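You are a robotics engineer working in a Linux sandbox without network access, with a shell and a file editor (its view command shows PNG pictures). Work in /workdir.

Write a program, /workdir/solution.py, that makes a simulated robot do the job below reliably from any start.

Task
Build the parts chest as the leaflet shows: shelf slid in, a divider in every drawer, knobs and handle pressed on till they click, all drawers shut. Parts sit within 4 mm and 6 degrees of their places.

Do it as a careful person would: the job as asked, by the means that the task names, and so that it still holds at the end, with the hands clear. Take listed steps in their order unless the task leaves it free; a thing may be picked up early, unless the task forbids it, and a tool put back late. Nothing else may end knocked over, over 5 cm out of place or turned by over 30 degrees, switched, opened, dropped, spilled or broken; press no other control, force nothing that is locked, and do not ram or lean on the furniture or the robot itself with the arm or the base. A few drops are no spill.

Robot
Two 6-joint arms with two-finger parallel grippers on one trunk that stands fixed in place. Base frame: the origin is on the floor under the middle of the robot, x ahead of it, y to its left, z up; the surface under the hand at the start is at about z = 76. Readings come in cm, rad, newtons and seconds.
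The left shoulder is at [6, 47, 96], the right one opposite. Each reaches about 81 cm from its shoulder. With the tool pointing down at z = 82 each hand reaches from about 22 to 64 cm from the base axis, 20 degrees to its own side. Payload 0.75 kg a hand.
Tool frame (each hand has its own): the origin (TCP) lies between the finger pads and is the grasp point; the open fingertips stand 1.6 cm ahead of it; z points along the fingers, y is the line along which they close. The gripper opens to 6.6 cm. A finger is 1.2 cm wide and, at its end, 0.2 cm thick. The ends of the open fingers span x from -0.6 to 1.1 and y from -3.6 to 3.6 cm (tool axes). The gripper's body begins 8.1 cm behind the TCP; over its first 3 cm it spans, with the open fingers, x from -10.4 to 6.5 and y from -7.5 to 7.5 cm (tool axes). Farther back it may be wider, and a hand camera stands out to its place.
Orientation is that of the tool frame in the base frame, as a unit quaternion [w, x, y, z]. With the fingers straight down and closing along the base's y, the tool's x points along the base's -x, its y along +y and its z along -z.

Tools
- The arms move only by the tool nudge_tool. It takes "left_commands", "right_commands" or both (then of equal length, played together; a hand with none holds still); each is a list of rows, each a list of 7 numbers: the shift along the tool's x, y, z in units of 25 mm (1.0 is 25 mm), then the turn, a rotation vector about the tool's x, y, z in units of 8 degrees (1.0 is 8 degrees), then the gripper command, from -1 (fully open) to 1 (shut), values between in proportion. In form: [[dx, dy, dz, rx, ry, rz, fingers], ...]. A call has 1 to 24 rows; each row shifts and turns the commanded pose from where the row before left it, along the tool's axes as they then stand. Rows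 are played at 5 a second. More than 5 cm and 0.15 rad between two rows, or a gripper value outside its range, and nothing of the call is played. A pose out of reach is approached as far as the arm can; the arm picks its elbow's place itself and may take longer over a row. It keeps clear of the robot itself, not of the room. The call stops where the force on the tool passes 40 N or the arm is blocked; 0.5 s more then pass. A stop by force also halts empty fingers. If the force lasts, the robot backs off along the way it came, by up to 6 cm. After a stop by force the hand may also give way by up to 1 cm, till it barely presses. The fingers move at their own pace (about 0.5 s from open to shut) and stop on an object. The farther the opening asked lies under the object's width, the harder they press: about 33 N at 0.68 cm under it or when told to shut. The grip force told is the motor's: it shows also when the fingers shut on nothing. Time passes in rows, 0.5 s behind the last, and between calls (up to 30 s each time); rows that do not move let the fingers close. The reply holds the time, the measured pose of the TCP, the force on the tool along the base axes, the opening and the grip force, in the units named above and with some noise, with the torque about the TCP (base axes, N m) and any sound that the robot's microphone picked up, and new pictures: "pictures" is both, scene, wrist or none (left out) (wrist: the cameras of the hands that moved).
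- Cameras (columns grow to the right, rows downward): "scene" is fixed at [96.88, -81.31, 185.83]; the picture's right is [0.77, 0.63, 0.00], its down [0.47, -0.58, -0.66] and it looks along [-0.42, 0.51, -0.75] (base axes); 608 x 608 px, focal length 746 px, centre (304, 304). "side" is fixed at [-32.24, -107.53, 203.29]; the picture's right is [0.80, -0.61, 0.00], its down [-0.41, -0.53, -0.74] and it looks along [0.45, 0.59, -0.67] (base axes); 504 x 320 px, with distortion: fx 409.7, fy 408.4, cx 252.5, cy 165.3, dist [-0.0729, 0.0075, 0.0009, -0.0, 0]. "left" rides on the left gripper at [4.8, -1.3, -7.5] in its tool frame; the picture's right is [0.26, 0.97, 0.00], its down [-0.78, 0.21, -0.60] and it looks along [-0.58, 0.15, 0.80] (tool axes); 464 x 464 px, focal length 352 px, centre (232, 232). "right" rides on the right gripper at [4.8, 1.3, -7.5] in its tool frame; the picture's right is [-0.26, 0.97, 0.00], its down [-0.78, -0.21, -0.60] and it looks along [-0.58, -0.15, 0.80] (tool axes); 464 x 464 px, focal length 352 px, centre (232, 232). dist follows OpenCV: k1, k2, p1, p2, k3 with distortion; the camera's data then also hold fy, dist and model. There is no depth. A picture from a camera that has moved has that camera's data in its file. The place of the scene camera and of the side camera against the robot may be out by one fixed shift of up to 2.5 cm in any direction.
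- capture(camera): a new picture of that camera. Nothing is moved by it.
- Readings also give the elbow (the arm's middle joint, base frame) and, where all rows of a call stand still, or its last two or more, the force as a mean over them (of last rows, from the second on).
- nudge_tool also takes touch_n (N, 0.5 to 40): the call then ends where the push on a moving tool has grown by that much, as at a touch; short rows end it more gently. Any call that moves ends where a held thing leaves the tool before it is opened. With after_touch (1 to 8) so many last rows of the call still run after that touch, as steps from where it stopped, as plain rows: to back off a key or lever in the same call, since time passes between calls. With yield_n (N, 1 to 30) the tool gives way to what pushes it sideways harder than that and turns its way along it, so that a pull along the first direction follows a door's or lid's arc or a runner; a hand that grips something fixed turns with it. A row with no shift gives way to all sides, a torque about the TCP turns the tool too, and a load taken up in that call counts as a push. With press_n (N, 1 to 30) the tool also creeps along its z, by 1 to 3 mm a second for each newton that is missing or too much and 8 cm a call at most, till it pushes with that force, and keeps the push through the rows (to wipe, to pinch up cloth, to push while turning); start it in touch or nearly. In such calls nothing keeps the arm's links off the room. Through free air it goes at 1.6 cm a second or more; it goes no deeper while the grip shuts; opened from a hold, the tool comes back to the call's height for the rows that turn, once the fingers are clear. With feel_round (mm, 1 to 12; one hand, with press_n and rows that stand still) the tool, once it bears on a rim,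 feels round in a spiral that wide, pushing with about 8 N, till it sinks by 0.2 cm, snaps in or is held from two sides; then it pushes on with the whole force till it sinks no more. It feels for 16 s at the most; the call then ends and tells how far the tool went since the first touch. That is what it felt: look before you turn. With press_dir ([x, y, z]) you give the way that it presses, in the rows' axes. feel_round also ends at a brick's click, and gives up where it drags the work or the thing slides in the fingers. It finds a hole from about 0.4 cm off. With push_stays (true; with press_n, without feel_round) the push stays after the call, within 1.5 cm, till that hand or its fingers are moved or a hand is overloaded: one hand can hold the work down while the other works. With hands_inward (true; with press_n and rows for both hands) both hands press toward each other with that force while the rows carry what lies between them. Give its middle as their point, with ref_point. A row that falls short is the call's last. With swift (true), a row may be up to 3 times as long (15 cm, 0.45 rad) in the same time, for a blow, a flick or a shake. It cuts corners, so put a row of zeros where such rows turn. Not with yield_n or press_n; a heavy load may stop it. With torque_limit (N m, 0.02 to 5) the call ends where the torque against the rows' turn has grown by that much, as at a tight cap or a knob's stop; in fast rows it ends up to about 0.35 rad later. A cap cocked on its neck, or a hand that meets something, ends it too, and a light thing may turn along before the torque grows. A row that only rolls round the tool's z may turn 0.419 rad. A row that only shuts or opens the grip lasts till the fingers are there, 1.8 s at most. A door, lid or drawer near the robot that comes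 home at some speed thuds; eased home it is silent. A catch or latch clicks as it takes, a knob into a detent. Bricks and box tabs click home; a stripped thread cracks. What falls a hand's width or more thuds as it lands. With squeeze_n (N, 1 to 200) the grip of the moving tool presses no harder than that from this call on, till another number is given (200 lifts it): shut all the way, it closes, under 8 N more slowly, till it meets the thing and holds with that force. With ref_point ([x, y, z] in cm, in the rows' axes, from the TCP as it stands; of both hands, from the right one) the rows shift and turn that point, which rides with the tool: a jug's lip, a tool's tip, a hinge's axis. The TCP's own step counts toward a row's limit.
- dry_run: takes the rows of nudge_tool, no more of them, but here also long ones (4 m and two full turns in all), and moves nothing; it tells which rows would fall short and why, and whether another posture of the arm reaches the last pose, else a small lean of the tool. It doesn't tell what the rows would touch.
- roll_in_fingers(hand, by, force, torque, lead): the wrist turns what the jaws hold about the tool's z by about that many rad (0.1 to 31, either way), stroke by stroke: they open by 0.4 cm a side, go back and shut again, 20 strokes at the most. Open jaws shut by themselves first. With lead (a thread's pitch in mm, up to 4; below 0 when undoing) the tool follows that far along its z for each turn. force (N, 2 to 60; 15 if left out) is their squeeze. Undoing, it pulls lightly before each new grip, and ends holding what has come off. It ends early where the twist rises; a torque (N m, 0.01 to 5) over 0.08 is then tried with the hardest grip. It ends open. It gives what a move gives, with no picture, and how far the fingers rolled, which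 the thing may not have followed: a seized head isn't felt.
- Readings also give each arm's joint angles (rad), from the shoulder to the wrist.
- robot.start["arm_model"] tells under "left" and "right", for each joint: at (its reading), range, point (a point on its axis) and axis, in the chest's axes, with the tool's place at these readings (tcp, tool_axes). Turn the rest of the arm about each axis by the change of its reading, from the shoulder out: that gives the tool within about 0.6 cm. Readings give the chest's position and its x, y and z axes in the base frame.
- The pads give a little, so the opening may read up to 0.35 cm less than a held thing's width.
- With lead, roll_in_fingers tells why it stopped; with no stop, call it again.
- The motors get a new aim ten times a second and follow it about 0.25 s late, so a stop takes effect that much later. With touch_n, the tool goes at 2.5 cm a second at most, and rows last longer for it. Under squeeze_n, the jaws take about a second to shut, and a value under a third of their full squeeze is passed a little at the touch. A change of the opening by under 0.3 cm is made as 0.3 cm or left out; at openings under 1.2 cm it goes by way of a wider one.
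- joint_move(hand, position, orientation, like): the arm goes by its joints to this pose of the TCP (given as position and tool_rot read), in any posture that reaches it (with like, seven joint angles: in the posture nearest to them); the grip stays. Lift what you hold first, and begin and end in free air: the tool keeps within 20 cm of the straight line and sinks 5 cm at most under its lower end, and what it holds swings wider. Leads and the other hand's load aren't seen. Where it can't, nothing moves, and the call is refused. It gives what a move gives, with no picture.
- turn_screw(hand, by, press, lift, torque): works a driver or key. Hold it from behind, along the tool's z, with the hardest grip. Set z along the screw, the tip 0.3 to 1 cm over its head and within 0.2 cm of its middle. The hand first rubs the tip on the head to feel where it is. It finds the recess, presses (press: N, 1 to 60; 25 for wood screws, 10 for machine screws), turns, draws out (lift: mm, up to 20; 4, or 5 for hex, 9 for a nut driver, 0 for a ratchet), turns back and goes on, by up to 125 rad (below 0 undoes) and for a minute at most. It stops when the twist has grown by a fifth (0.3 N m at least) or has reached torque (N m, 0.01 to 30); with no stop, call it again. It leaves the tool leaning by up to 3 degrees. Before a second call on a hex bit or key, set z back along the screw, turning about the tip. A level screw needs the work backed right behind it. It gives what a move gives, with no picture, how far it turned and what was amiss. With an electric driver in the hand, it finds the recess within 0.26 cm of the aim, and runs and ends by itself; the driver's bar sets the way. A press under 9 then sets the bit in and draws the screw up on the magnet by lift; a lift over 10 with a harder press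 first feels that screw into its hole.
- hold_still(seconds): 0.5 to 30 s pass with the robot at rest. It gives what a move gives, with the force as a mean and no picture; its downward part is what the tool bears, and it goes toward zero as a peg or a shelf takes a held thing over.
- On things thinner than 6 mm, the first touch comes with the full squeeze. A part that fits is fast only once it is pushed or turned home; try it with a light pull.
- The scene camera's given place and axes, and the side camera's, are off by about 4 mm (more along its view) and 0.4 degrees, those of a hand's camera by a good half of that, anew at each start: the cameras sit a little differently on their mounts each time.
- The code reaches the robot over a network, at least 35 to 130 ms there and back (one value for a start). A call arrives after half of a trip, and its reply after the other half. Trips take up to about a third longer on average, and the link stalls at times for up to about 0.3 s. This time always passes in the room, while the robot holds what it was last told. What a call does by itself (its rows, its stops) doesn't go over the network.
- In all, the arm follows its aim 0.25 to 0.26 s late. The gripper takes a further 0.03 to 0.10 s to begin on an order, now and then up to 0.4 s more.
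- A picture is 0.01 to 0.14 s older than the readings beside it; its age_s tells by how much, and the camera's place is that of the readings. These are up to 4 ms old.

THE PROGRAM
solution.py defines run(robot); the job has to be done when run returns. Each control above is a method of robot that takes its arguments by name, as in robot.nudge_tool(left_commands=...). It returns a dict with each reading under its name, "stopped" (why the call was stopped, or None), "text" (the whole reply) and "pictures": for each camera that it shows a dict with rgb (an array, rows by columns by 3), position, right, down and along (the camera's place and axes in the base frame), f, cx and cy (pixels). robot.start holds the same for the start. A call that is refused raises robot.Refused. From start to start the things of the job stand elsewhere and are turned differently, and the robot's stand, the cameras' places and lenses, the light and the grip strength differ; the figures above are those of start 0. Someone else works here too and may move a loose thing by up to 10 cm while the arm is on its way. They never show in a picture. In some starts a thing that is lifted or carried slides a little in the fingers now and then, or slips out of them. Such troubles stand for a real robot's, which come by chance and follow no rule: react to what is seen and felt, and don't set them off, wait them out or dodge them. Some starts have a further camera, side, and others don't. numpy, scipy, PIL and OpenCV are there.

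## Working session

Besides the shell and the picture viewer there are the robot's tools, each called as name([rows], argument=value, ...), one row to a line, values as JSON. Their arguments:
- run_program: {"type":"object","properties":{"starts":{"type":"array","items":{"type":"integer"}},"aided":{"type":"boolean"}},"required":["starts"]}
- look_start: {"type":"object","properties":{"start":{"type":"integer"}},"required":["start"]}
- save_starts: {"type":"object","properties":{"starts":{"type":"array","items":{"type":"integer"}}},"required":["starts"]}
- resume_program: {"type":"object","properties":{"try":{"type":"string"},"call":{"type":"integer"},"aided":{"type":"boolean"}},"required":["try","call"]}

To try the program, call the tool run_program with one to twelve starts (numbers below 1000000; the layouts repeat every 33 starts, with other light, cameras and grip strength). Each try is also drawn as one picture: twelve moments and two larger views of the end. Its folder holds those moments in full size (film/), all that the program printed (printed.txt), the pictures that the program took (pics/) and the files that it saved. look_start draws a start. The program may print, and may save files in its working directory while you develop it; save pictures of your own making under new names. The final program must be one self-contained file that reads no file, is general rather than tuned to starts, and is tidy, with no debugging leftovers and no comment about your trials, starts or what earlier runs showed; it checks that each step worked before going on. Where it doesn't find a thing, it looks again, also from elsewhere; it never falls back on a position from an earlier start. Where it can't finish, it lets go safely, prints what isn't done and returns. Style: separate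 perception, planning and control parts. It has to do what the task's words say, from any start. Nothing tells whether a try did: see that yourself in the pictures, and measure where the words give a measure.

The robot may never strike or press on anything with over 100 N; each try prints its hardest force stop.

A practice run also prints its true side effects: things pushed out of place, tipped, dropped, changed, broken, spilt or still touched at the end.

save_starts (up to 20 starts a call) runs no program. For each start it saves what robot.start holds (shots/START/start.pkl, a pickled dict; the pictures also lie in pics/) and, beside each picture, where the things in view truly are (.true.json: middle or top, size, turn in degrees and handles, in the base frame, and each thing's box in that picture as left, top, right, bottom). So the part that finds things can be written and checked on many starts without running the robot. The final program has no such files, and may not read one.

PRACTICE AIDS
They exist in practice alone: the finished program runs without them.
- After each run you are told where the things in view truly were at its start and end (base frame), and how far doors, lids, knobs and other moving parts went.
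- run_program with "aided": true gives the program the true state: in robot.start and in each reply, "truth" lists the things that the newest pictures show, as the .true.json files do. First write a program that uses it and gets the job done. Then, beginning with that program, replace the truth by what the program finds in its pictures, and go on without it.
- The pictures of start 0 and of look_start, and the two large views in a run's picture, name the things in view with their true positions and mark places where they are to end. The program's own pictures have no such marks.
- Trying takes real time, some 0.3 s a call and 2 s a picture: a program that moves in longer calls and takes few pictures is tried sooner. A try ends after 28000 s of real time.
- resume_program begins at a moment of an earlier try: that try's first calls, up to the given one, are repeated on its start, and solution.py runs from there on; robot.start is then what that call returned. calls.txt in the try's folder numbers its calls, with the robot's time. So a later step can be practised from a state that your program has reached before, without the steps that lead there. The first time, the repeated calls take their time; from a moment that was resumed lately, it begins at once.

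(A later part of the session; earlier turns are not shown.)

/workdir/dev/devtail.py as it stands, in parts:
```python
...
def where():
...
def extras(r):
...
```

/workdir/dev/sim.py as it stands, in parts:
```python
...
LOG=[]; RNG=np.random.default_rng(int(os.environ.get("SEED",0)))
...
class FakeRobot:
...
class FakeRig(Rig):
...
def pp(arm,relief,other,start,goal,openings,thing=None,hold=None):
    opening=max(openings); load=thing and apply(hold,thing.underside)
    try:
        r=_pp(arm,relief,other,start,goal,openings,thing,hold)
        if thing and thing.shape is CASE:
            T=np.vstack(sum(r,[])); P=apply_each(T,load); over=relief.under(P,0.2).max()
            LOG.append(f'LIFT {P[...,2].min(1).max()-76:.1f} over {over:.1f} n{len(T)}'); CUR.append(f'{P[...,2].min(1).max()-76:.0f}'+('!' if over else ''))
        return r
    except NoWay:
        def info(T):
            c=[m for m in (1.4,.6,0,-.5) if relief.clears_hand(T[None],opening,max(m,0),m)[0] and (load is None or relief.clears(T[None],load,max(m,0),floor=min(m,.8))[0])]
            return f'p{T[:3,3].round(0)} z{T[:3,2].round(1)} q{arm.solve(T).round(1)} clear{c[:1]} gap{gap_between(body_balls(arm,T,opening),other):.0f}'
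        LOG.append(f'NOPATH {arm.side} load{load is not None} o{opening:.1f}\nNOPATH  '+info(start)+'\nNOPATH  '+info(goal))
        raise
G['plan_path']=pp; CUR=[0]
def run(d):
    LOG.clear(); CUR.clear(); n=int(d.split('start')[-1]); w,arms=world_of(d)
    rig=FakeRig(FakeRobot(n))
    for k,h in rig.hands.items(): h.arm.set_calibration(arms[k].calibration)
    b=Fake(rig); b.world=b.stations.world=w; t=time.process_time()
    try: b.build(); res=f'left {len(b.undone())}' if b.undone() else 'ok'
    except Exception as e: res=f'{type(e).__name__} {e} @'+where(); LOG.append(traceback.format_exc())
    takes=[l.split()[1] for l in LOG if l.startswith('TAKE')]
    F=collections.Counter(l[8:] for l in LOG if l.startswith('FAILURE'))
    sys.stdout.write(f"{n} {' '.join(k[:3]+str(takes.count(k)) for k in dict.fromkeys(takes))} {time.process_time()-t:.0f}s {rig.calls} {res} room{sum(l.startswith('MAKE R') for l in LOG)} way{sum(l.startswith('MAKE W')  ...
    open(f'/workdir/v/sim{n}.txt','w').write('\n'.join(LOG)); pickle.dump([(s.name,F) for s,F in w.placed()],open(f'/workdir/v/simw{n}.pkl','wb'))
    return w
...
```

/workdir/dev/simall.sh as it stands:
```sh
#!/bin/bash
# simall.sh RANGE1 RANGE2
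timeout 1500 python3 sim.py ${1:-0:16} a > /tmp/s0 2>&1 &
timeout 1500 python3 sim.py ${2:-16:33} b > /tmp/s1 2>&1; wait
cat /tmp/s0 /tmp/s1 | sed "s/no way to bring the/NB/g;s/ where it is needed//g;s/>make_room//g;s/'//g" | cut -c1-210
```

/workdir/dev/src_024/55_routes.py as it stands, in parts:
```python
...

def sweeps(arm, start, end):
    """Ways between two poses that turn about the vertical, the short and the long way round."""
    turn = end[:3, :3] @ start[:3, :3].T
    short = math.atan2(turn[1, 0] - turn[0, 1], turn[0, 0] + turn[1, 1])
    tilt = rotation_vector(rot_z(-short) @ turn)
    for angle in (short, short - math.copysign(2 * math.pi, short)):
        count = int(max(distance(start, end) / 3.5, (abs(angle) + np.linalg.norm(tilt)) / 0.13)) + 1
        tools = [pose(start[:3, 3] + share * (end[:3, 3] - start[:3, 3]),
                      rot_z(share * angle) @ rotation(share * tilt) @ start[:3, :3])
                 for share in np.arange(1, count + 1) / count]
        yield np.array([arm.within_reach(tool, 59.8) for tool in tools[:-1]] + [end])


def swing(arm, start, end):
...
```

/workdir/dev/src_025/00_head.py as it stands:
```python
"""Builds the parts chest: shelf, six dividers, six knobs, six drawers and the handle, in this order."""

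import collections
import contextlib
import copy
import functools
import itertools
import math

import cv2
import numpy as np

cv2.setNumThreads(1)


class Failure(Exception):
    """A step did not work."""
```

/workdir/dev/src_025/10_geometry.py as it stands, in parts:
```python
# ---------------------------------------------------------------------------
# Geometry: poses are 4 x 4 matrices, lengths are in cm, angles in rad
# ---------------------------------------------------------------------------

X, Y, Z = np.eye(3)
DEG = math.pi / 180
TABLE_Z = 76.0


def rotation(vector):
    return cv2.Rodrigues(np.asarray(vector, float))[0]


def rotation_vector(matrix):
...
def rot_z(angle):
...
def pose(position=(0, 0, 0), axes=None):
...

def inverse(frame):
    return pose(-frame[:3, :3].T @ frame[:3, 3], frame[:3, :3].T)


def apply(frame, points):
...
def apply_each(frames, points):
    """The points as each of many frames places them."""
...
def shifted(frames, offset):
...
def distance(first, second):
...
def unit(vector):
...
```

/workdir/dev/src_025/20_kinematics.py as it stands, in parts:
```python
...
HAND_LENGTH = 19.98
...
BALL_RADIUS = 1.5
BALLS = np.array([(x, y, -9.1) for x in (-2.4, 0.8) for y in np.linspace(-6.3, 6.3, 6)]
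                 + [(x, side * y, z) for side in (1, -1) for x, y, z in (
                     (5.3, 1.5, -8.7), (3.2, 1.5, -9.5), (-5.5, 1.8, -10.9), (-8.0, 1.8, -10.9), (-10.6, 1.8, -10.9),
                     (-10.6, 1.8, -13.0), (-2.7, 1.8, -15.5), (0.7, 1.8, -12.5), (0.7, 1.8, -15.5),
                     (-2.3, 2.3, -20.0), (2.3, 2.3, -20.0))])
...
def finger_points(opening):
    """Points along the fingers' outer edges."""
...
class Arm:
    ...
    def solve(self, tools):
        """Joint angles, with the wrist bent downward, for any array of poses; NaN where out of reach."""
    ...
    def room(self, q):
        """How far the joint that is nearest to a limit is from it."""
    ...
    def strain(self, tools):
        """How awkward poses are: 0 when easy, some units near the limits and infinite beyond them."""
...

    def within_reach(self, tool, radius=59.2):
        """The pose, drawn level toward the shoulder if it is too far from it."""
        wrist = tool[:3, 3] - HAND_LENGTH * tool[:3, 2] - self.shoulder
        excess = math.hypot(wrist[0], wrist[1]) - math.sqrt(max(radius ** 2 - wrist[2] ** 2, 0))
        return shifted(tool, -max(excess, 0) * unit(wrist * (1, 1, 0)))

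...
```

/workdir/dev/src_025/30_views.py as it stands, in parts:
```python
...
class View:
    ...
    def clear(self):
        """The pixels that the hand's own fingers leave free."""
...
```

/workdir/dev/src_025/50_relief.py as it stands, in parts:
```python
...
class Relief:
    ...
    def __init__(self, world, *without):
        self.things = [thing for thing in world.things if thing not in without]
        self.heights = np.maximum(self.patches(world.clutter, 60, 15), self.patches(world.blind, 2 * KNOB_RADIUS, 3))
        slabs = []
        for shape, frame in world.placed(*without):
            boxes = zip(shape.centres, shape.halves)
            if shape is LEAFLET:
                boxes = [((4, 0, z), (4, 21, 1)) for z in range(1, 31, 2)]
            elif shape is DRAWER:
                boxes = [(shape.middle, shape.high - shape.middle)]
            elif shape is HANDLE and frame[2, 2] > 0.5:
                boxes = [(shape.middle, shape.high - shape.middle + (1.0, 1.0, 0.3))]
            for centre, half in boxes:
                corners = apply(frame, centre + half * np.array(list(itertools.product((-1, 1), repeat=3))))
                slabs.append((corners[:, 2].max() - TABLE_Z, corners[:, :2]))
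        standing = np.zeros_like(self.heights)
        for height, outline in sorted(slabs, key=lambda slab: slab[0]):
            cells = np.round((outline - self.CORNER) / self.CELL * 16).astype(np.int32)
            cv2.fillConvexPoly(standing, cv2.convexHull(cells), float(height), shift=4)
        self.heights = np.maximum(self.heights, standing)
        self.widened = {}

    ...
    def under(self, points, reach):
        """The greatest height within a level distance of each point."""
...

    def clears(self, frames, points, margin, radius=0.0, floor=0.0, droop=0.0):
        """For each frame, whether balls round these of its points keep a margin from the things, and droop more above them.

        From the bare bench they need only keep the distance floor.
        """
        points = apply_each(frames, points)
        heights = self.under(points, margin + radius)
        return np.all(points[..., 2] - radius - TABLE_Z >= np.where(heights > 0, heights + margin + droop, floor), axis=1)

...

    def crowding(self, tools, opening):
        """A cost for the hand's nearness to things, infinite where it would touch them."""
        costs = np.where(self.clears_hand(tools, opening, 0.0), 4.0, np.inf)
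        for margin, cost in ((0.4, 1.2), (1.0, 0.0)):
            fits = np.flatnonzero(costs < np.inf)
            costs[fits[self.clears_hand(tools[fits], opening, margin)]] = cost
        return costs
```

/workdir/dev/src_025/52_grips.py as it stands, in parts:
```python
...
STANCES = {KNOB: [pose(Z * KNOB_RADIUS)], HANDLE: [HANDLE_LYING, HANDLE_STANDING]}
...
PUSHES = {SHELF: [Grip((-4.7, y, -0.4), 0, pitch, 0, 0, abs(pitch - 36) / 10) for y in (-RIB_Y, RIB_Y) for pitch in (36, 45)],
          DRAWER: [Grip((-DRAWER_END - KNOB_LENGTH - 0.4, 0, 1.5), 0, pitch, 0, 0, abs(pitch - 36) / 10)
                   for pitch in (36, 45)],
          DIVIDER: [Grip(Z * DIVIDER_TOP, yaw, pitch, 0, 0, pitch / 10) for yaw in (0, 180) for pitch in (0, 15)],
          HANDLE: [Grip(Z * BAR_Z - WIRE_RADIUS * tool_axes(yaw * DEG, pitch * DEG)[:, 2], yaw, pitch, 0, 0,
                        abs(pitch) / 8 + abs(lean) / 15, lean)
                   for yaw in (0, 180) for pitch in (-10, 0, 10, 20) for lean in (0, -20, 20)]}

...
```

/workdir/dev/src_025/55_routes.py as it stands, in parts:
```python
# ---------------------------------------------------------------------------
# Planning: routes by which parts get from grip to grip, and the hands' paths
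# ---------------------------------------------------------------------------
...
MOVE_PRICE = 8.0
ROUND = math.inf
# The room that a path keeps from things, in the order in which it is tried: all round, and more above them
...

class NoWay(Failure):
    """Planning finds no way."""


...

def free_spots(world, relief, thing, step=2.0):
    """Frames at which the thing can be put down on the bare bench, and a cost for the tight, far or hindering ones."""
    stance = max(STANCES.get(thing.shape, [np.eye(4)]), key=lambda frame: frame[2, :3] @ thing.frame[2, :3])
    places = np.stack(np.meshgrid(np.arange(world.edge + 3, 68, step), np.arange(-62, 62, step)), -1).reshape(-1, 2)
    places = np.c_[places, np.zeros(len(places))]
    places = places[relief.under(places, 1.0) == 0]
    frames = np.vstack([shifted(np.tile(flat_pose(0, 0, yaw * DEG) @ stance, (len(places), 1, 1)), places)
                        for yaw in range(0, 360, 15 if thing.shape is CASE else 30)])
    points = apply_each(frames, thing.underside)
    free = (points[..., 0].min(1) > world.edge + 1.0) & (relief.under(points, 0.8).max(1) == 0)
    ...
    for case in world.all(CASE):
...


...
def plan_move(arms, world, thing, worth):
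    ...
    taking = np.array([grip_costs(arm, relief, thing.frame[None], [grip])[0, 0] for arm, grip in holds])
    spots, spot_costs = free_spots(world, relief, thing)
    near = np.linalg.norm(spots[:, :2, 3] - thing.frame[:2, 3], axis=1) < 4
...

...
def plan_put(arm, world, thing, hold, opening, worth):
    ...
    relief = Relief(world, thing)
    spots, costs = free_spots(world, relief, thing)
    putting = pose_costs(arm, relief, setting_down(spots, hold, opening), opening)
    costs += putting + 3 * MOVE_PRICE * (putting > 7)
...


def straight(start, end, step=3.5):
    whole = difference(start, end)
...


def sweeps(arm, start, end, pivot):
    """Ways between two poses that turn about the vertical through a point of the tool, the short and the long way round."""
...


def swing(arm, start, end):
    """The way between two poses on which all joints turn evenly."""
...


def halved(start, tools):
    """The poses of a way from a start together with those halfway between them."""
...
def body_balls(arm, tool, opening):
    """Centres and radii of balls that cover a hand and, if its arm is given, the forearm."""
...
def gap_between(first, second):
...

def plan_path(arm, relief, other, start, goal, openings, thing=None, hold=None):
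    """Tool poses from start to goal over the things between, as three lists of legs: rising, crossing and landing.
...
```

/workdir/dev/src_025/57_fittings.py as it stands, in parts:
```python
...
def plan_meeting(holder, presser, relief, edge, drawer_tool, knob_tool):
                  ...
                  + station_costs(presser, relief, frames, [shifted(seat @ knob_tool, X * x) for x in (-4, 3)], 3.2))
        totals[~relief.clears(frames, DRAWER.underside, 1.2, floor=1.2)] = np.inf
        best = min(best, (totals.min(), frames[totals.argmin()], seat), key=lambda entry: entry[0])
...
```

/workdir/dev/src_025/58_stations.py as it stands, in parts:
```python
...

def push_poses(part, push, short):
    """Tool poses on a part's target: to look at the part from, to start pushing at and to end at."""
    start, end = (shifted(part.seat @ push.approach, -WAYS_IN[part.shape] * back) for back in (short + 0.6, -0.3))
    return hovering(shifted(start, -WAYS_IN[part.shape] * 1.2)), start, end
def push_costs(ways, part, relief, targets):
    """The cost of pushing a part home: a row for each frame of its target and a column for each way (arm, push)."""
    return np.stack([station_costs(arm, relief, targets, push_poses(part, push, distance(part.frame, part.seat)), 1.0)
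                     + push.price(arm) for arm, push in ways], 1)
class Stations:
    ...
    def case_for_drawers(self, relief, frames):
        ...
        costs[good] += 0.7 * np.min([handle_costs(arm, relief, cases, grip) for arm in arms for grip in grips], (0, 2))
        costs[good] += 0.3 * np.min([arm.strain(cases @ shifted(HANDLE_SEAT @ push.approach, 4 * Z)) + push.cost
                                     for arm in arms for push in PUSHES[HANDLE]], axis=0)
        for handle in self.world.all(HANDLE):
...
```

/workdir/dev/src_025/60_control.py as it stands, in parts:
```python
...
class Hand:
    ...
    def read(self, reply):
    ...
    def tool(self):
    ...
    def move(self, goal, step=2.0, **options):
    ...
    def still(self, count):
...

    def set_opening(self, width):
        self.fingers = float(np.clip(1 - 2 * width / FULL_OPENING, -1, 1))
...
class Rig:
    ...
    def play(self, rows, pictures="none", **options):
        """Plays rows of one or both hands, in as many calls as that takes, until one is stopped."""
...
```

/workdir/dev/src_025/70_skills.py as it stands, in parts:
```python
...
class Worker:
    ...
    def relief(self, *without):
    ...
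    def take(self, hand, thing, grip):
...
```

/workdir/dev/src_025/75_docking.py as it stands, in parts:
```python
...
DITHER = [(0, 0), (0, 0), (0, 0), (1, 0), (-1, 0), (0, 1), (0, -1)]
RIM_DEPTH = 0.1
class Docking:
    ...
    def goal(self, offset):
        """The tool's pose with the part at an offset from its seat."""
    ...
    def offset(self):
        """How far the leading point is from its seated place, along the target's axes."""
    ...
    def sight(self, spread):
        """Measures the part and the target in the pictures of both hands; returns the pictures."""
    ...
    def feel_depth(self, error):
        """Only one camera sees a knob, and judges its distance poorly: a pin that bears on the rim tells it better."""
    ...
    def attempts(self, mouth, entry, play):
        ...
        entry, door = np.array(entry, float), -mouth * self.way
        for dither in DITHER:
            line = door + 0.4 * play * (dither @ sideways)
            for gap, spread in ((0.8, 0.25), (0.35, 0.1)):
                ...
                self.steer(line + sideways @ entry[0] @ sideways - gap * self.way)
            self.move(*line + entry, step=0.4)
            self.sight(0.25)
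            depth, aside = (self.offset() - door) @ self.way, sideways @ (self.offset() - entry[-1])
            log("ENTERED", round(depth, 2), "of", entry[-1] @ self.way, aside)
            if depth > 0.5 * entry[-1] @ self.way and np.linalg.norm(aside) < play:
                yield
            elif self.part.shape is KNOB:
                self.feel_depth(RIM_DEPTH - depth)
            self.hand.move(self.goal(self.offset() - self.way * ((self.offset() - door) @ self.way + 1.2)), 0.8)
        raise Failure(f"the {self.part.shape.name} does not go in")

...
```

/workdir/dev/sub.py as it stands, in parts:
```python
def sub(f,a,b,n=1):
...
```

```bash
cd /workdir/dev
python3 - <<'EOF'
s=open('sim.py').read()
s=s.replace('''        return r
    except NoWay:''','''        if thing and thing.shape in (DRAWER,SHELF,KNOB,HANDLE,DIVIDER):
            T=np.vstack(sum(r,[])); P=apply_each(T,load); h=P[...,2].min(1)-76; c=(T@hold)[:,0,3]-EDGE[0]
            ends=max(apply(F,load)[:,2].min()-76 for F in (start,goal))
            CARRY.append((thing.shape.name,h.max(),ends,c.min(),len(T))); LOG.append(f'CARRY {thing.shape.name} {h.max():.1f} ends {ends:.1f} edge {c.min():.1f} n{len(T)} {start[:3,3].round(0)} {goal[:3,3].round(0)}')
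        return r
    except NoWay:''')
s=s.replace("G['plan_path']=pp; CUR=[0]","G['plan_path']=pp; CUR=[0]; CARRY=[]; EDGE=[0]")
s=s.replace("    rig=FakeRig(FakeRobot(n))\n","    rig=FakeRig(FakeRobot(n)); CARRY.clear(); EDGE[0]=w.edge\n")
s=s.replace("lifts {','.join(CUR)} ","lifts {','.join(CUR)} H{[int(sum(a<c[1]<=b for c in CARRY if c[0]=='drawer')) for a,b in ((0,4),(4,6),(6,8),(8,11),(11,99))]} E{[int(sum(c[3]<e for c in CARRY)) for e in (0,2)]} ")
open('sim.py','w').write(s)
EOF
timeout 570 ./simall.sh 0,1,2,3,4,5,6,7 8,9,10,11,12,13,18 | cut -c1-130; cat ../v/sim{0,1,2,3,4,5,6,7,8,9,10,11,12,13,18}.txt | grep CARRY | awk '$3>8.5 || $7<1.5' | head -60
```

```text
0 cas2 she1 dra38 div6 kno7 han2 70s 890 ok room5 way0 lifts 2,2 H[3, 7, 12, 1, 21] E[0, 0]  
1 she1 dra26 div6 kno9 cas1 han1 38s 745 ok room1 way0 lifts 2 H[5, 0, 21, 0, 6] E[0, 0]  
2 she1 dra24 div6 kno10 cas2 han1 43s 760 ok room1 way0 lifts 2,2 H[1, 3, 19, 0, 7] E[0, 1]  
3 dra26 cas3 kno10 she1 div6 han1 54s 776 ok room0 way2 lifts 2,2,2 H[0, 3, 13, 1, 15] E[0, 2]  
4 han2 cas1 she1 kno10 dra26 div6 64s 786 ok room2 way0 lifts 2 H[0, 1, 3, 0, 28] E[0, 2]  
5 she1 dra25 div6 kno10 cas1 han2 42s 748 ok room0 way0 lifts 2 H[0, 2, 23, 1, 5] E[0, 1]  
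6 cas3 she1 dra24 div6 kno8 han1 38s 735 ok room0 way0 lifts 2,2,2 H[3, 0, 14, 4, 9] E[0, 1]  
7 she1 dra25 div6 kno10 cas1 han1 36s 750 ok room0 way0 lifts 2 H[2, 0, 23, 0, 6] E[2, 2]  
8 dra31 cas3 she1 div6 kno10 han1 50s 854 ok room0 way3 lifts 2,2,2 H[0, 3, 18, 0, 16] E[0, 2]  
9 han2 cas3 she1 dra23 div6 kno10 47s 765 ok room2 way0 lifts 2,2,2 H[1, 1, 20, 0, 7] E[0, 0]  
10 cas3 she1 dra24 div6 kno9 han2 44s 753 ok room0 way0 lifts 2,2,2 H[0, 0, 23, 1, 6] E[0, 0]  
11 she1 dra24 div6 kno10 cas1 han1 40s 749 ok room0 way0 lifts 2 H[2, 0, 18, 0, 10] E[0, 0]  
12 she1 han2 dra24 div6 kno9 cas1 43s 724 ok room1 way0 lifts 2 H[1, 2, 23, 0, 4] E[1, 3]  
13 dra25 kno9 cas2 she1 han2 div6 54s 772 ok room2 way2 lifts 2,2 H[2, 0, 22, 1, 6] E[0, 1]  
18 kno12 cas4 she1 dra24 div6 han1 99s 809 ok room4 way0 lifts 7!,2,2,2 H[0, 2, 7, 2, 19] E[0, 4]  
CARRY shelf 14.2 ends 5.9 edge 8.8 n17 [ 68. -28.  81.] [40. -0. 84.]
CARRY drawer 14.0 ends 2.0 edge 9.0 n21 [46. -6. 82.] [41. 18. 81.]
CARRY drawer 25.6 ends 2.0 edge 8.8 n25 [43. 20. 81.] [53. 50. 80.]
CARRY drawer 18.6 ends 2.0 edge 6.6 n37 [41. 18. 81.] [41. 58. 80.]
CARRY drawer 18.6 ends 2.1 edge 6.7 n38 [41. 18. 81.] [41. 34. 80.]
CARRY drawer 13.7 ends 1.7 edge 6.8 n33 [41. 18. 81.] [55. 38. 81.]
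CARRY knob 10.7 ends 10.7 edge 8.3 n28 [ 48. -40.  80.] [ 43. -18.  89.]
CARRY drawer 16.0 ends 8.0 edge 7.1 n36 [41. 30. 81.] [44.  4. 88.]
CARRY knob 10.4 ends 10.7 edge 7.2 n3 [ 43. -18.  89.] [41. -9. 88.]
CARRY drawer 13.6 ends 8.1 edge 9.0 n32 [44.  4. 88.] [41. 23. 80.]
CARRY knob 10.6 ends 10.6 edge 2.6 n16 [ 35. -11.  80.] [ 43. -18.  89.]
CARRY drawer 16.0 ends 8.0 edge 6.9 n36 [41. 55. 81.] [44.  4. 88.]
CARRY knob 10.2 ends 10.6 edge 7.3 n3 [ 43. -18.  89.] [42. -9. 88.]
CARRY drawer 12.9 ends 7.9 edge 6.7 n21 [44.  4. 88.] [41. 61. 81.]
CARRY knob 10.8 ends 10.8 edge 5.1 n11 [ 40. -43.  80.] [ 43. -18.  89.]
CARRY drawer 16.0 ends 8.0 edge 10.0 n20 [51. 53. 81.] [44.  4. 88.]
CARRY knob 10.4 ends 10.8 edge 7.2 n3 [ 43. -18.  89.] [41. -9. 88.]
CARRY drawer 13.1 ends 8.1 edge 10.0 n20 [44.  4. 88.] [53. 55. 81.]
CARRY knob 10.7 ends 10.7 edge 5.0 n13 [ 38. -18.  80.] [ 43. -18.  89.]
CARRY drawer 13.9 ends 8.0 edge 10.0 n15 [53. 33. 81.] [44.  4. 88.]
CARRY knob 10.3 ends 10.7 edge 7.2 n3 [ 43. -18.  89.] [41. -9. 88.]
CARRY drawer 13.6 ends 8.0 edge 10.0 n15 [44.  4. 88.] [53. 34. 80.]
CARRY drawer 9.6 ends 2.2 edge 4.6 n15 [ 49. -11.  81.] [39. 13. 80.]
CARRY knob 10.7 ends 10.7 edge 7.4 n26 [42. -8. 80.] [ 43. -18.  89.]
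CARRY drawer 13.7 ends 8.0 edge 7.1 n32 [40. 13. 81.] [44.  4. 88.]
CARRY knob 10.4 ends 10.7 edge 7.2 n3 [ 43. -18.  89.] [41. -9. 88.]
CARRY drawer 16.1 ends 8.1 edge 10.0 n28 [44.  4. 88.] [46. 36. 81.]
CARRY knob 10.5 ends 10.5 edge 8.2 n10 [ 53. -43.  80.] [ 43. -18.  89.]
CARRY drawer 16.0 ends 8.0 edge 6.8 n32 [39. 41. 81.] [44.  4. 88.]
CARRY knob 10.2 ends 10.5 edge 7.2 n3 [ 43. -18.  89.] [42. -9. 88.]
CARRY drawer 16.1 ends 8.1 edge 7.0 n32 [44.  4. 88.] [39. 41. 80.]
CARRY drawer 18.7 ends 1.8 edge 6.3 n21 [53. 49. 81.] [38.  4. 81.]
CARRY drawer 13.9 ends 5.9 edge 6.3 n24 [45. 28. 81.] [38.  4. 85.]
CARRY drawer 14.1 ends 5.9 edge 6.0 n28 [52. 39. 81.] [37.  9. 85.]
CARRY drawer 14.0 ends 5.9 edge 5.5 n20 [53. 33. 81.] [37. 15. 85.]
CARRY handle 14.5 ends 13.0 edge 9.1 n30 [39. -7. 80.] [49. 14. 91.]
CARRY shelf 15.4 ends 5.9 edge 12.3 n18 [ 60. -46.  82.] [ 44. -13.  84.]
CARRY drawer 13.5 ends 5.5 edge 9.0 n30 [41. 17. 81.] [46.  3. 85.]
CARRY drawer 13.4 ends 5.4 edge 7.0 n30 [46.  3. 85.] [39. 16. 81.]
CARRY drawer 13.3 ends 5.3 edge 10.1 n37 [46.  3. 85.] [54. 29. 80.]
CARRY knob 9.8 ends 6.1 edge 9.0 n49 [ 50. -33.  80.] [ 43. -18.  84.]
CARRY drawer 16.5 ends 4.5 edge 9.2 n23 [41.  8. 81.] [46. 11. 83.]
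CARRY drawer 13.7 ends 1.9 edge 3.7 n18 [52. 43. 81.] [38.  4. 81.]
CARRY drawer 17.9 ends 5.9 edge 6.4 n29 [45. 20. 81.] [38.  4. 85.]
CARRY handle 14.5 ends 13.0 edge 4.5 n28 [36. -5. 80.] [50.  7. 91.]
CARRY shelf 13.9 ends 5.9 edge 13.6 n18 [ 66. -33.  82.] [45. -7. 84.]
CARRY knob 8.6 ends 8.2 edge 13.3 n4 [ 48. -18.  86.] [50. -8. 85.]
CARRY knob 8.3 ends 8.3 edge 0.8 n14 [ 37. -26.  80.] [ 48. -18.  86.]
CARRY drawer 13.9 ends 5.5 edge 9.2 n23 [42. 18. 81.] [45.  3. 85.]
CARRY knob 10.1 ends 8.3 edge 13.2 n4 [ 48. -18.  86.] [50. -8. 85.]
CARRY drawer 13.6 ends 5.5 edge 9.0 n23 [45.  3. 85.] [41. 18. 80.]
CARRY drawer 17.5 ends 5.5 edge 7.3 n23 [39. 29. 81.] [44.  4. 85.]
CARRY knob 8.6 ends 8.2 edge 13.3 n4 [ 48. -18.  86.] [50. -8. 85.]
CARRY drawer 17.5 ends 5.5 edge 7.0 n23 [44.  4. 85.] [39. 28. 80.]
CARRY knob 10.0 ends 2.0 edge 15.0 n25 [ 66. -22.  80.] [ 50. -51.  80.]
CARRY knob 10.3 ends 8.1 edge 13.3 n4 [ 48. -18.  86.] [50. -8. 86.]
CARRY drawer 17.7 ends 5.7 edge 10.1 n29 [44.  3. 85.] [54. 31. 80.]
CARRY knob 8.6 ends 8.0 edge 13.4 n4 [ 48. -18.  86.] [50. -8. 85.]
CARRY drawer 13.7 ends 1.7 edge 6.8 n20 [54. 37. 81.] [39.  6. 81.]
CARRY drawer 17.9 ends 5.9 edge 3.8 n18 [52. 44. 81.] [39. -0. 85.]
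```

```bash
cd /workdir/dev; cat > /tmp/ed.py <<'EOF'
from sub import sub
import re
sub('src/00_head.py','import numpy as np\n','import numpy as np\nfrom scipy import sparse\nfrom scipy.sparse import csgraph\n')
sub('src/10_geometry.py','''def inverse(frame):''','''def flat_poses(states):
    """Frames on the bench for an array of (x, y, yaw)."""
    x, y, yaw = np.moveaxis(states, -1, 0)
    frames = np.tile(pose(Z * TABLE_Z), (*x.shape, 1, 1))
    frames[..., 0, 0] = frames[..., 1, 1] = np.cos(yaw)
    frames[..., 1, 0], frames[..., 0, 1] = np.sin(yaw), -np.sin(yaw)
    frames[..., 0, 3], frames[..., 1, 3] = x, y
    return frames


def flat_state(frame):
    return np.array([frame[0, 3], frame[1, 3], math.atan2(frame[1, 0] - frame[0, 1], frame[0, 0] + frame[1, 1])])


def inverse(frame):''')
sub('src/20_kinematics.py','''    def within_reach(self, tool, radius=59.2):''','''    def glides(self, tools):
        """Whether the joints can follow a chain of poses without a jump."""
        q = self.solve(tools)
        return np.all(self.room(q[1:]) > 0.02) and np.all(np.abs(np.diff(q, axis=0)) < 0.5) and np.all(q[1:, 4] > 0.1)

    def headroom(self, tools, radius=59.6):
        """How far each pose can be raised before it is too far from the shoulder."""
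        wrist = tools[..., :3, 3] - HAND_LENGTH * tools[..., :3, 2] - self.shoulder
        return np.sqrt(np.maximum(radius ** 2 - wrist[..., 0] ** 2 - wrist[..., 1] ** 2, 0)) - wrist[..., 2]

    def within_reach(self, tool, radius=59.2):''')
s=open('src/50_relief.py').read()
a=s.index('    def clears(self'); b=s.index('    def crowding')
s=s[:a]+'''    def rise(self, frames, points, margin, radius=0.0, floor=0.0, droop=0.0):
        """How far each frame has to be raised for balls round these of its points to keep a margin from the things.

        Above things they keep droop more; from the bare bench they need only keep the distance floor.
        """
        points = apply_each(frames, points)
        heights = self.under(points, margin + radius)
        return TABLE_Z + radius + np.max(np.where(heights > 0, heights + margin + droop, floor) - points[..., 2], axis=1)

    def hand_rise(self, tools, opening, margin, floor=0.0):
        return np.maximum(self.rise(tools, finger_points(round(opening, 1)), margin, floor=floor),
                          self.rise(tools, BALLS, 0.3 + margin, BALL_RADIUS, 0.5))

    def clears(self, frames, points, margin, floor=0.0):
        return self.rise(frames, points, margin, floor=floor) <= 0

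    def clears_hand(self, tools, opening, margin, floor=0.0):
        return self.hand_rise(tools, opening, margin, floor) <= 0

'''+s[b:]
s=s.replace("        self.things = [thing for thing in world.things if thing not in without]\n","        self.edge, self.things = world.edge, [thing for thing in world.things if thing not in without]\n")
open('src/50_relief.py','w').write(s)

s=open('src/55_routes.py').read()
a=s.index('def straight(start')
paths=s[a:]; s=s[:a].rstrip()+'\n'
s=s.replace("# Planning: routes by which parts get from grip to grip, and the hands' paths","# Planning: routes by which parts get from grip to grip")
a=s.index('ROUND = math.inf'); b=s.index('\n\nclass NoWay')
s=s[:a]+s[b:]
open('src/55_routes.py','w').write(s)
paths=paths[:paths.index('def plan_path')]
a=paths.index('def sweeps'); b=paths.index('def swing')
paths=paths[:a]+'''def sweeps(arm, start, end):
    """Ways between two poses that turn about the vertical, the short and the long way round."""
    turn = end[:3, :3] @ start[:3, :3].T
    short = flat_state(pose(axes=turn))[2]
    tilt = rotation_vector(rot_z(-short) @ turn)
    for angle in (short, short - math.copysign(2 * math.pi, short)):
        count = int(max(distance(start, end) / 3.5, (abs(angle) + np.linalg.norm(tilt)) / 0.13)) + 1
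        tools = [pose(start[:3, 3] + share * (end - start)[:3, 3], rot_z(share * angle) @ rotation(share * tilt) @ start[:3, :3])
                 for share in np.arange(1, count) / count]
        yield np.array([arm.within_reach(tool, 59.8) for tool in tools] + [end])


'''+paths[b:]
paths='''# ---------------------------------------------------------------------------
# Planning: the hands' paths. A path is three lists of legs of tool poses: rising, crossing and landing.
# ---------------------------------------------------------------------------

HAND_MARGINS, LOAD_MARGINS = (1.4, 0.6), (2.0, 1.4, 0.6)
CARRY_HEIGHTS = (2.0, 3.4, 5.5, 7.0, 9.0, 11.0, 13.0, 16.0, 20.0)
# The margins that a level carry may keep from things, each with its cost in centimetres of height
CARRY_MARGINS = {1.8: 0.0, 1.1: 2.2, 0.6: 6.0}
CASE_DROOP = 2.4


'''+paths+'''def open_paths(arm, relief, start, goal, openings, thing, hold):
    """Paths that rise, cross straight over the things between and land; the roomy and short ones come first."""
    load = thing and apply(hold, thing.underside)
    brink = min(relief.edge + 3, start[0, 3], goal[0, 3]) - 1 if thing else 0

    def clear(tools, margin, widths=openings):
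        free = np.all([relief.clears_hand(tools, width, margin, margin) for width in widths], axis=0)
        if thing:
            free &= relief.clears(tools, load, margin, min(margin, 0.3 + margin / 3)) & (tools[:, 0, 3] > brink * (margin > 1))
        return free

    def stops(end, margin, width):
        """The end and the poses above it that are in free air and in a clear line with it."""
        inward, middle = (unit((aim - end[:3, 3]) * (1, 1, 0)) for aim in (arm.shoulder, 30 * X))
        poses = [arm.within_reach(shifted(end, Z * rise + back)) for rise in (1.5, 3, 5, 8, 12, 17, 24)
                 for back in (0, 5 * inward, 13 * inward, 7 * middle)]
        lines = [straight(end, stop, 1.0) for stop in itertools.compress(poses, clear(np.array(poses), margin))]
        return ([end] * bool(clear(end[None], margin)[0])
                + [line[-1] for line in lines if arm.glides(line) and clear(line[1:], 0.0, [width]).all()])

    def length(pair):
        corners = (start, *pair, goal)
        aslant = sum(np.linalg.norm((stop - end)[:2, 3]) for stop, end in zip(pair, (start, goal)))
        return aslant + sum(1.5 * math.sqrt(gone) + gone for gone in map(distance, corners, corners[1:]))

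    for margin in LOAD_MARGINS if thing else HAND_MARGINS:
        pairs = itertools.product(stops(start, margin, openings[0]), stops(goal, margin, openings[-1]))
        for up, over in sorted(pairs, key=length):
            swings = [] if thing and thing.shape is DRAWER else [swing(arm, up, over)]
            for middle in itertools.chain(sweeps(arm, up, over), swings):
                if clear(halved(up, middle), margin).all() and arm.glides(np.vstack([up[None], middle])):
                    yield [straight(start, up)] * (up is not start), [middle], [straight(over, goal)] * (over is not goal)


def lattice_route(joints, source, target):
    """The shortest chain of cells through a lattice of joint angles that are NaN where it is barred; or None."""
    cells = np.arange(joints[..., 0].size).reshape(joints.shape[:3])
    links = []
    for step in list(itertools.product((-1, 0, 1), repeat=3))[:13]:
        near = np.abs(joints - np.roll(joints, step, (0, 1, 2))).max(-1) < 0.5
        links.append((np.full(near.sum(), np.linalg.norm(step)), cells[near], np.roll(cells, step, (0, 1, 2))[near]))
    lengths, firsts, seconds = map(np.concatenate, zip(*links))
    graph = sparse.csr_matrix((lengths, (firsts, seconds)), (cells.size, cells.size))
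    onward = csgraph.dijkstra(graph, directed=False, indices=cells[target], return_predecessors=True)[1]
    chain = [cells[source]]
    while onward[chain[-1]] >= 0:
        chain.append(onward[chain[-1]])
    return chain if chain[-1] == cells[target] else None


class Carry:
    """Paths on which a thing is held level and as low as can be, going round things rather than over them.

    A state is the thing's x, y and yaw. The case hangs askew, and needs more room below it.
    """

    def __init__(self, arm, relief, opening, thing, hold):
        self.arm, self.relief, self.opening, self.thing, self.grasp = arm, relief, opening, thing, inverse(hold)

    def needed(self, states, margin):
        """The height that keeps a margin from the things in each state."""
        frames, droop = flat_poses(states.reshape(-1, 3)), CASE_DROOP * (self.thing.shape is CASE)
        return np.maximum(self.relief.rise(frames, self.thing.underside, margin, floor=0.8, droop=droop),
                          self.relief.hand_rise(frames @ self.grasp, self.opening, margin, 0.6)).reshape(states.shape[:-1])

    def raised(self, states, height):
        """The tool's poses at a height, or as high as the arm gets, and their heights."""
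        tools = flat_poses(states) @ self.grasp
        heights = np.minimum(height, self.arm.headroom(tools))
        return shifted(tools, heights[..., None] * Z), heights

    def lattice(self, first, last):
        """A lattice of states, well on the bench, and the cells in it that stand for two states."""
        brink = self.relief.edge + self.thing.shape.high[:2].min() + 1.5
        low, high = np.minimum(first, last) - (2, 16, 0), np.maximum(first, last) + (2, 16, 0)
        axes = (np.arange(min(brink - 2, low[0]), max(68, high[0] + 2), 2.0), np.arange(low[1], high[1], 2.0),
                np.arange(-180, 180, 15) * DEG)
        states = np.stack(np.meshgrid(*axes, indexing="ij"), -1)
        ends = [tuple(np.abs(axis - value).argmin() for axis, value in zip(axes, end)) for end in (first, last)]
        states[ends[0]], states[ends[1]] = first, last
        near_ends = np.min([np.linalg.norm(states[..., :2] - end[:2], axis=-1) for end in (first, last)], axis=0) < 4.5
        allowed = (states[..., 0] > brink - 0.1) | near_ends
        allowed[0] = allowed[:, 0] = False
        return states, allowed, *ends

    def legs(self, route, height, margin):
        """The route in as few straight legs as stay clear."""
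        legs = []
        while len(route) > 1:
            for skip in range(len(route) - 1, 0, -1):
                change = route[skip] - route[0]
                count = int(max(np.linalg.norm(change[:2]) / 3.2, abs(change[2]) / 0.13)) + 1
                states = np.linspace(route[0], route[skip], 2 * count + 1)
                tools, heights = self.raised(states, height)
                if skip == 1 or np.all(self.needed(states, margin) <= heights) and self.arm.glides(tools[::2]):
                    break
            legs.append(tools[2::2])
            route = route[skip:]
        return legs

    def paths(self, start, goal):
        first, last = (flat_state(tool @ inverse(self.grasp)) for tool in (start, goal))
        states, allowed, source, target = self.lattice(first, last)
        needs = functools.lru_cache(lambda margin: self.needed(states, margin))
        for margin, height in sorted(itertools.product(CARRY_MARGINS, CARRY_HEIGHTS), key=lambda pair: CARRY_MARGINS[pair[0]] + pair[1]):
            (up, over), heights = self.raised(np.array([first, last]), height)
            if np.any(self.needed(np.array([first, last]), margin) > heights):
                continue
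            tools, heights = self.raised(states, height)
            joints = self.arm.solve(tools)
            joints[~allowed | (needs(margin) > heights) | (self.arm.room(joints) < 0.03) | (joints[..., 4] < 0.12)] = np.nan
            chain = lattice_route(joints, source, target)
            if chain and self.arm.glides(straight(start, up)) and self.arm.glides(straight(over, goal)):
                route = np.vstack([first, states.reshape(-1, 3)[chain[1:-1]], last])
                route[:, 2] = np.unwrap(route[:, 2])
                yield ([straight(start, up)] * (distance(start, up) > 0.6), self.legs(route, height, margin),
                       [straight(over, goal)])


def plan_path(arm, relief, other, start, goal, openings, thing=None, hold=None):
    """A path from start to goal that keeps off the balls of the other arm.

    The fingers go from the first opening to the second on the crossing. hold is the frame of the thing in the hand.
    """
    def gap(tools):
        return min(gap_between(body_balls(arm, tool, max(openings)), other) for tool in tools)

    paths = open_paths(arm, relief, start, goal, openings, thing, hold)
    if thing and thing.shape in (CASE, SHELF, DRAWER) and min((tool @ hold)[2, 2] for tool in (start, goal)) > 0.8:
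        paths = itertools.chain(Carry(arm, relief, openings[0], thing, hold).paths(start, goal), paths)
    least_gap = min(3.0, gap([start, goal]) - 0.5)
    for path in paths:
        if gap(np.vstack(sum(path, []))) > least_gap:
            return path
    raise NoWay(f"no clear path for the {arm.side} hand")
'''
open('src/56_paths.py','w').write(paths)
sub('src/57_fittings.py','relief.clears(frames, DRAWER.underside, 1.2, floor=1.2)','relief.clears(frames, DRAWER.underside, 1.2, 1.2)')
EOF
PYTHONPATH=. python3 /tmp/ed.py; grep -n "clears(" src/*.py | cut -c1-170; timeout 570 ./simall.sh 0,1,2,3,4 8,9,10,11,18 | cut -c1-190
```

```text
src/50_relief.py:64:    def clears(self, frames, points, margin, floor=0.0):
src/56_paths.py:69:            free &= relief.clears(tools, load, margin, min(margin, 0.3 + margin / 3)) & (tools[:, 0, 3] > brink * (margin > 1))
src/57_fittings.py:60:    costs[reached[~relief.clears(cases[reached] @ waiting, load, 0.8)]] = np.inf
src/57_fittings.py:125:        totals[~relief.clears(frames, DRAWER.underside, 1.2, 1.2)] = np.inf
0 cas2 she1 dra38 div6 kno7 han2 76s 886 ok room5 way0 lifts 2,2 H[9, 23, 0, 0, 12] E[0, 0]  
1 she1 dra26 div6 kno9 cas1 han1 39s 746 ok room1 way0 lifts 2 H[6, 25, 0, 1, 0] E[0, 0]  
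2 she1 dra24 div6 kno10 cas2 han1 40s 760 ok room1 way0 lifts 2,2 H[5, 25, 0, 0, 0] E[0, 1]  
3 dra26 cas3 kno10 she1 div6 han1 50s 769 ok room0 way2 lifts 2,2,2 H[1, 19, 0, 12, 0] E[0, 0]  
4 han2 cas1 she1 kno10 dra26 div6 61s 772 ok room2 way0 lifts 6 H[4, 12, 2, 2, 12] E[0, 0]  
8 dra31 cas3 she1 div6 kno10 han1 57s 855 ok room0 way3 lifts 2,2,2 H[8, 25, 0, 4, 0] E[0, 0]  
9 han2 cas3 she1 dra23 div6 kno10 51s 764 ok room2 way0 lifts 6,6,2 H[8, 21, 0, 0, 0] E[0, 0]  
10 cas3 she1 dra24 div6 kno9 han2 38s 756 ok room0 way0 lifts 2,2,7 H[2, 24, 1, 3, 0] E[0, 0]  
11 she1 dra24 div6 kno10 cas1 han1 35s 747 ok room0 way0 lifts 2 H[8, 22, 0, 0, 0] E[0, 0]  
18 kno12 cas4 she1 dra24 div6 han1 105s 792 ok room4 way0 lifts 7!,7!,2,2 H[6, 14, 0, 0, 10] E[0, 0]  
```

```bash
cd /workdir/dev; for n in 0 3 4 18; do grep "PUT case\|MEET\|CARRY drawer" ../v/sim$n.txt | grep -B1 -A2 MEET | head -4 | cut -c1-130; grep "PUT case" ../v/sim$n.txt; done; cat show.sh; sed -n 1,30p simv.py
```

```text
CARRY drawer 5.5 ends 2.0 edge 6.1 n19 [40. 15. 81.] [ 49. -11.  80.]
MEET [44.2  0.  85.  75.  22.5] [ 0.  0.  0. 45.  0.  0.]
CARRY drawer 13.0 ends 8.0 edge 7.1 n36 [41. 30. 81.] [44.  4. 88.]
CARRY drawer 13.0 ends 8.1 edge 9.0 n34 [44.  4. 88.] [41. 23. 80.]
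PUT case [53.2  6.  76.  15.   0. ]
PUT case [51.2 10.  76.   0.   0. ]
CARRY drawer 5.5 ends 1.8 edge 6.1 n23 [65. 42. 81.] [39. -6. 81.]
MEET [45.25  0.   85.   60.   22.5 ] [ 0.  0.  0. 45.  0.  0.]
CARRY drawer 11.0 ends 8.0 edge 8.1 n26 [50. 61. 81.] [46.  4. 87.]
CARRY drawer 11.0 ends 7.9 edge 8.1 n27 [46.  4. 87.] [49. 63. 80.]
PUT case [ 58.25  20.    76.   150.     0.  ]
PUT case [58.25  2.   76.   30.    0.  ]
PUT case [ 56.25   4.    76.   -15.     0.  ]
CARRY drawer 9.0 ends 1.9 edge 11.0 n36 [61. 44. 81.] [42. -6. 80.]
MEET [44.55  8.   89.   75.    0.  ] [  0.   0.   0. -45.   0.   0.]
CARRY drawer 13.0 ends 13.0 edge 10.0 n22 [48. 63. 81.] [45. 11. 92.]
CARRY drawer 13.0 ends 13.0 edge 6.1 n28 [45. 11. 92.] [41. 40. 80.]
PUT case [49.55  8.   76.   15.    0.  ]
CARRY drawer 5.5 ends 1.9 edge 4.1 n25 [71. 42. 81.] [42. -6. 80.]
MEET [44.9  8.  89.  75.   0. ] [  0.   0.   0. -45.   0.   0.]
CARRY drawer 13.0 ends 13.0 edge 10.0 n18 [56. 49. 81.] [46. 11. 92.]
CARRY drawer 13.0 ends 12.9 edge 7.0 n17 [46. 11. 92.] [42. 51. 81.]
PUT case [49.9 -6.  76.  90.   0. ]
PUT case [51.9  4.  76.  15.   0. ]
PUT case [55.9 -2.  76.  60.   0. ]
PUT case [57.9  8.  76.   0.   0. ]
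#!/bin/bash
# show.sh N : compact sim log
grep -E "^(=====|TAKE|PUT|MAKE|LIFT|FAIL|NOP)" ../v/sim$1.txt | sed -E 's/ +/ /g; s/\[ /[/g; s/(\.[0-9]*)//g; s/^TAKE ([a-z]{3})[a-z]* (.)[a-z]* \[([^]]*)\] (-?[0-9]+ -?[0-9]+) -?[0-9]+ \[(-?[0-9]+ -?[0-9]+) [0-9]+ (-?[0-9]+).*/T\1-\2(\4)@\5,\6/; s/^PUT [a-z]* \[(-?[0-9]+ -?[0-9]+) [0-9]+ (-?[0-9]+).*/>\1,\2/; s/===== (fitting|pushing) a (...).*/\n=\2/' | tr '\n' ' ' | sed 's/ =/\n=/g' | grep -v "^=...\s*$"
from t_plan import *
ns=list(eval('np.r_['+sys.argv[1]+']')); ims=[]
for n,d in zip(ns,dirs(ns)):
    w,_=world_of(d)
    if len(sys.argv)<4:
        w.things=[]
        for s,F in pickle.load(open(f'../v/simw{n}.pkl','rb')): w.things.append(Thing(SHAPES[s])); w.things[-1].frame=F
    ims.append(rimg(w,.75))
cv2.imwrite('../v/a.png',mont(ims,int(sys.argv[2]),ns))
```

```bash
cd /workdir/dev; cat > /tmp/ed.py <<'EOF'
from sub import sub
s=open('src/56_paths.py').read()
a=s.index('    def legs(self'); b=s.index('def plan_path')
s=s[:a]+'''    def profile(self, route, margin, ends):
        """Heights along a route that only rise and then only fall, from and to at least those of its ends."""
        needs = np.pad(self.needed(route, margin), 1)
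        levels = np.take(CARRY_HEIGHTS, np.searchsorted(CARRY_HEIGHTS, np.max([needs[:-2], needs[1:-1], needs[2:]], axis=0)))
        levels[[0, -1]] = np.maximum(levels[[0, -1]], ends)
        return np.minimum(np.maximum.accumulate(levels), np.maximum.accumulate(levels[::-1])[::-1])

    def legs(self, route, margin):
        """A route of states and heights in as few straight legs as stay clear."""
        legs = []
        while len(route) > 1:
            for skip in range(len(route) - 1, 0, -1):
                change = route[skip] - route[0]
                count = int(max(np.linalg.norm(change[[0, 1, 3]]) / 3.2, abs(change[2]) / 0.13)) + 1
                line = np.linspace(route[0], route[skip], 2 * count + 1)
                tools, heights = self.raised(line[:, :3], line[:, 3])
                if np.all(self.needed(line[:, :3], margin) <= heights) and self.arm.glides(tools[::2]):
                    break
            legs.append(tools[2::2])
            route = route[skip:]
        return legs

    def paths(self, start, goal):
        frames = [tool @ inverse(self.grasp) for tool in (start, goal)]
        ends = np.array([flat_state(frame) for frame in frames])
        states, allowed, source, target = self.lattice(*ends)
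        needs = functools.lru_cache(lambda margin: self.needed(states, margin))
        weight = 4 if self.thing.shape is CASE else 1
        for margin, height in sorted(itertools.product(CARRY_MARGINS, CARRY_HEIGHTS),
                                     key=lambda pair: CARRY_MARGINS[pair[0]] + weight * pair[1]):
            if np.any(self.needed(ends, margin) > self.raised(ends, height)[1]):
                continue
            tools, heights = self.raised(states, height)
            joints = self.arm.solve(tools)
            joints[~allowed | (needs(margin) > heights) | (self.arm.room(joints) < 0.03) | (joints[..., 4] < 0.12)] = np.nan
            chain = lattice_route(joints, source, target)
            if chain:
                route = np.vstack([ends[0], states.reshape(-1, 3)[chain[1:-1]], ends[1]])
                route[:, 2] = np.unwrap(route[:, 2])
                levels = self.profile(route, margin, [frame[2, 3] - TABLE_Z for frame in frames])
                up, over = self.raised(ends, levels[[0, -1]])[0]
                path = [straight(start, up)], self.legs(np.c_[route, levels], margin), [straight(over, goal)]
                if self.arm.glides(np.vstack(sum(path, []))):
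                    yield path


'''+s[b:]
open('src/56_paths.py','w').write(s)
sub('src/56_paths.py','CARRY_HEIGHTS = (2.0, 3.4, 5.5, 7.0, 9.0, 11.0, 13.0, 16.0, 20.0)','CARRY_HEIGHTS = np.array([2.0, 3.4, 5.5, 7.0, 9.0, 11.0, 13.0, 16.0, 20.0])')
sub('src/56_paths.py','levels = np.take(CARRY_HEIGHTS, np.searchsorted(CARRY_HEIGHTS, np.max([needs[:-2], needs[1:-1], needs[2:]], axis=0)))','levels = CARRY_HEIGHTS[np.searchsorted(CARRY_HEIGHTS[:-1], np.max([needs[:-2], needs[1:-1], needs[2:]], axis=0))]')

# handle: feel round, stance for putting down, reach for pushing
sub('src/75_docking.py','''            self.move(*line + entry, step=0.4)
            self.sight(0.25)
            depth, aside = (self.offset() - door) @ self.way, sideways @ (self.offset() - entry[-1])
            log("ENTERED", round(depth, 2), "of", entry[-1] @ self.way, aside)
            if depth > 0.5 * entry[-1] @ self.way and np.linalg.norm(aside) < play:
                yield
            elif self.part.shape is KNOB:
                self.feel_depth(RIM_DEPTH - depth)
''','''            self.move(*line + entry, step=0.4)
            inside = entered()
            if not inside and self.part.shape is HANDLE:
                self.hand.feel_round(self.anchor[:3, :3] @ self.way)
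                inside = entered()
            if inside:
                yield
            elif self.part.shape is KNOB:
                self.feel_depth(RIM_DEPTH - (self.offset() - door) @ self.way)
''')
sub('src/75_docking.py','''        for dither in DITHER:
''','''
        def entered():
            self.sight(0.25)
            depth, aside = (self.offset() - door) @ self.way, sideways @ (self.offset() - entry[-1])
            log("ENTERED", round(depth, 2), "of", entry[-1] @ self.way, aside)
            return depth > 0.5 * entry[-1] @ self.way and np.linalg.norm(aside) < play

        for dither in DITHER:
''')
sub('src/60_control.py','''    def set_opening(self, width):''','''    def feel_round(self, way):
        """Presses lightly one way and circles until what the hand holds sinks in."""
        reply = self.rig.play({self: self.still(2)}, press_n=9, feel_round=4, press_dir=[*map(float, way @ self.tool[:3, :3])])
        log("FEEL", extras(reply))
        self.aim = self.motors.copy()

    def set_opening(self, width):''')
sub('src/52_grips.py','for lean in (0, -20, 20)]}','for lean in (0, -20, 20, -35, 35)]}')
sub('src/58_stations.py','''def push_poses(part, push, short):
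    """Tool poses on a part's target: to look at the part from, to start pushing at and to end at."""
    start, end''','''def push_poses(part, push):
    """Tool poses on a part's target: to look at the part from, to start pushing at and to end at."""
    short = distance(part.frame, part.seat)
    start, end''')
sub('src/58_stations.py','push_poses(part, push, distance(part.frame, part.seat))','push_poses(part, push)')
sub('src/80_job.py','push_poses(part, push, distance(part.frame, part.seat))','push_poses(part, push)',2)
sub('src/58_stations.py','''        costs[good] += 0.3 * np.min([arm.strain(cases @ shifted(HANDLE_SEAT @ push.approach, 4 * Z)) + push.cost
                                     for arm in arms for push in PUSHES[HANDLE]], axis=0)''','''        costs[good] += 0.3 * np.min([arm.strain(cases @ shifted(HANDLE_SEAT @ push.approach, 1.5 * X + 5.5 * Z)) + push.cost
                                     for arm in arms for push in PUSHES[HANDLE] if push.yaw == 0], axis=0)''')
sub('src/55_routes.py','''def free_spots(world, relief, thing, step=2.0):
    """Frames at which the thing can be put down on the bare bench, and a cost for the tight, far or hindering ones."""
    stance = max(STANCES.get(thing.shape, [np.eye(4)]), key=lambda frame: frame[2, :3] @ thing.frame[2, :3])
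''','''def stances(thing):
    """The ways in which a thing can rest, the one nearest to its present attitude first."""
    return sorted(STANCES.get(thing.shape, [np.eye(4)]), key=lambda frame: -frame[2, :3] @ thing.frame[2, :3])


def free_spots(world, relief, thing, stance, step=2.0):
    """Frames at which the thing can be put down on the bare bench, and a cost for the tight, far or hindering ones."""
''')
sub('src/55_routes.py','spots, spot_costs = free_spots(world, relief, thing)','spots, spot_costs = free_spots(world, relief, thing, stances(thing)[0])')
sub('src/55_routes.py','''    spots, costs = free_spots(world, relief, thing)
    putting''','''    spots, costs = map(np.concatenate, zip(*[free_spots(world, relief, thing, stance) for stance in stances(thing)]))
    putting''')
EOF
PYTHONPATH=. python3 /tmp/ed.py; timeout 570 ./simall.sh 0,3,4,6,9 10,18,20,24 | cut -c1-190
```

```text
0 cas2 she1 dra38 div6 kno7 han2 74s 896 ok room5 way0 lifts 2,2 H[9, 23, 0, 0, 12] E[0, 0]  
3 dra26 cas3 kno9 she1 div6 han1 53s 785 ok room0 way2 lifts 2,2,2 H[2, 25, 0, 2, 3] E[0, 0]  
4 han2 cas1 she1 kno10 dra27 div6 65s 808 ok room2 way0 lifts 2 H[4, 11, 1, 3, 14] E[0, 0]  
6 cas3 she1 div6 dra23 kno8 han1 41s 728 ok room0 way0 lifts 6,2,2 H[4, 14, 9, 0, 2] E[0, 1]  
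9 han2 cas3 she1 dra23 div6 kno10 55s 771 ok room2 way0 lifts 2,2!,2 H[6, 17, 6, 0, 0] E[0, 0]  
10 cas3 she1 dra23 div6 kno10 han2 42s 759 ok room0 way0 lifts 2,2,2 H[1, 16, 2, 9, 1] E[0, 0]  
18 kno12 cas4 she1 dra24 div6 han1 106s 805 ok room4 way0 lifts 6!,2!,2,2 H[1, 19, 0, 0, 10] E[0, 0]  
20 cas3 she1 dra25 div6 kno8 han2 53s 761 ok room3 way0 lifts 2!,2,2 H[9, 10, 10, 0, 2] E[0, 2]  
24 cas3 she1 div6 dra23 kno9 han1 47s 744 ok room1 way0 lifts 6!,2,2 H[6, 11, 10, 1, 1] E[0, 2]  
```

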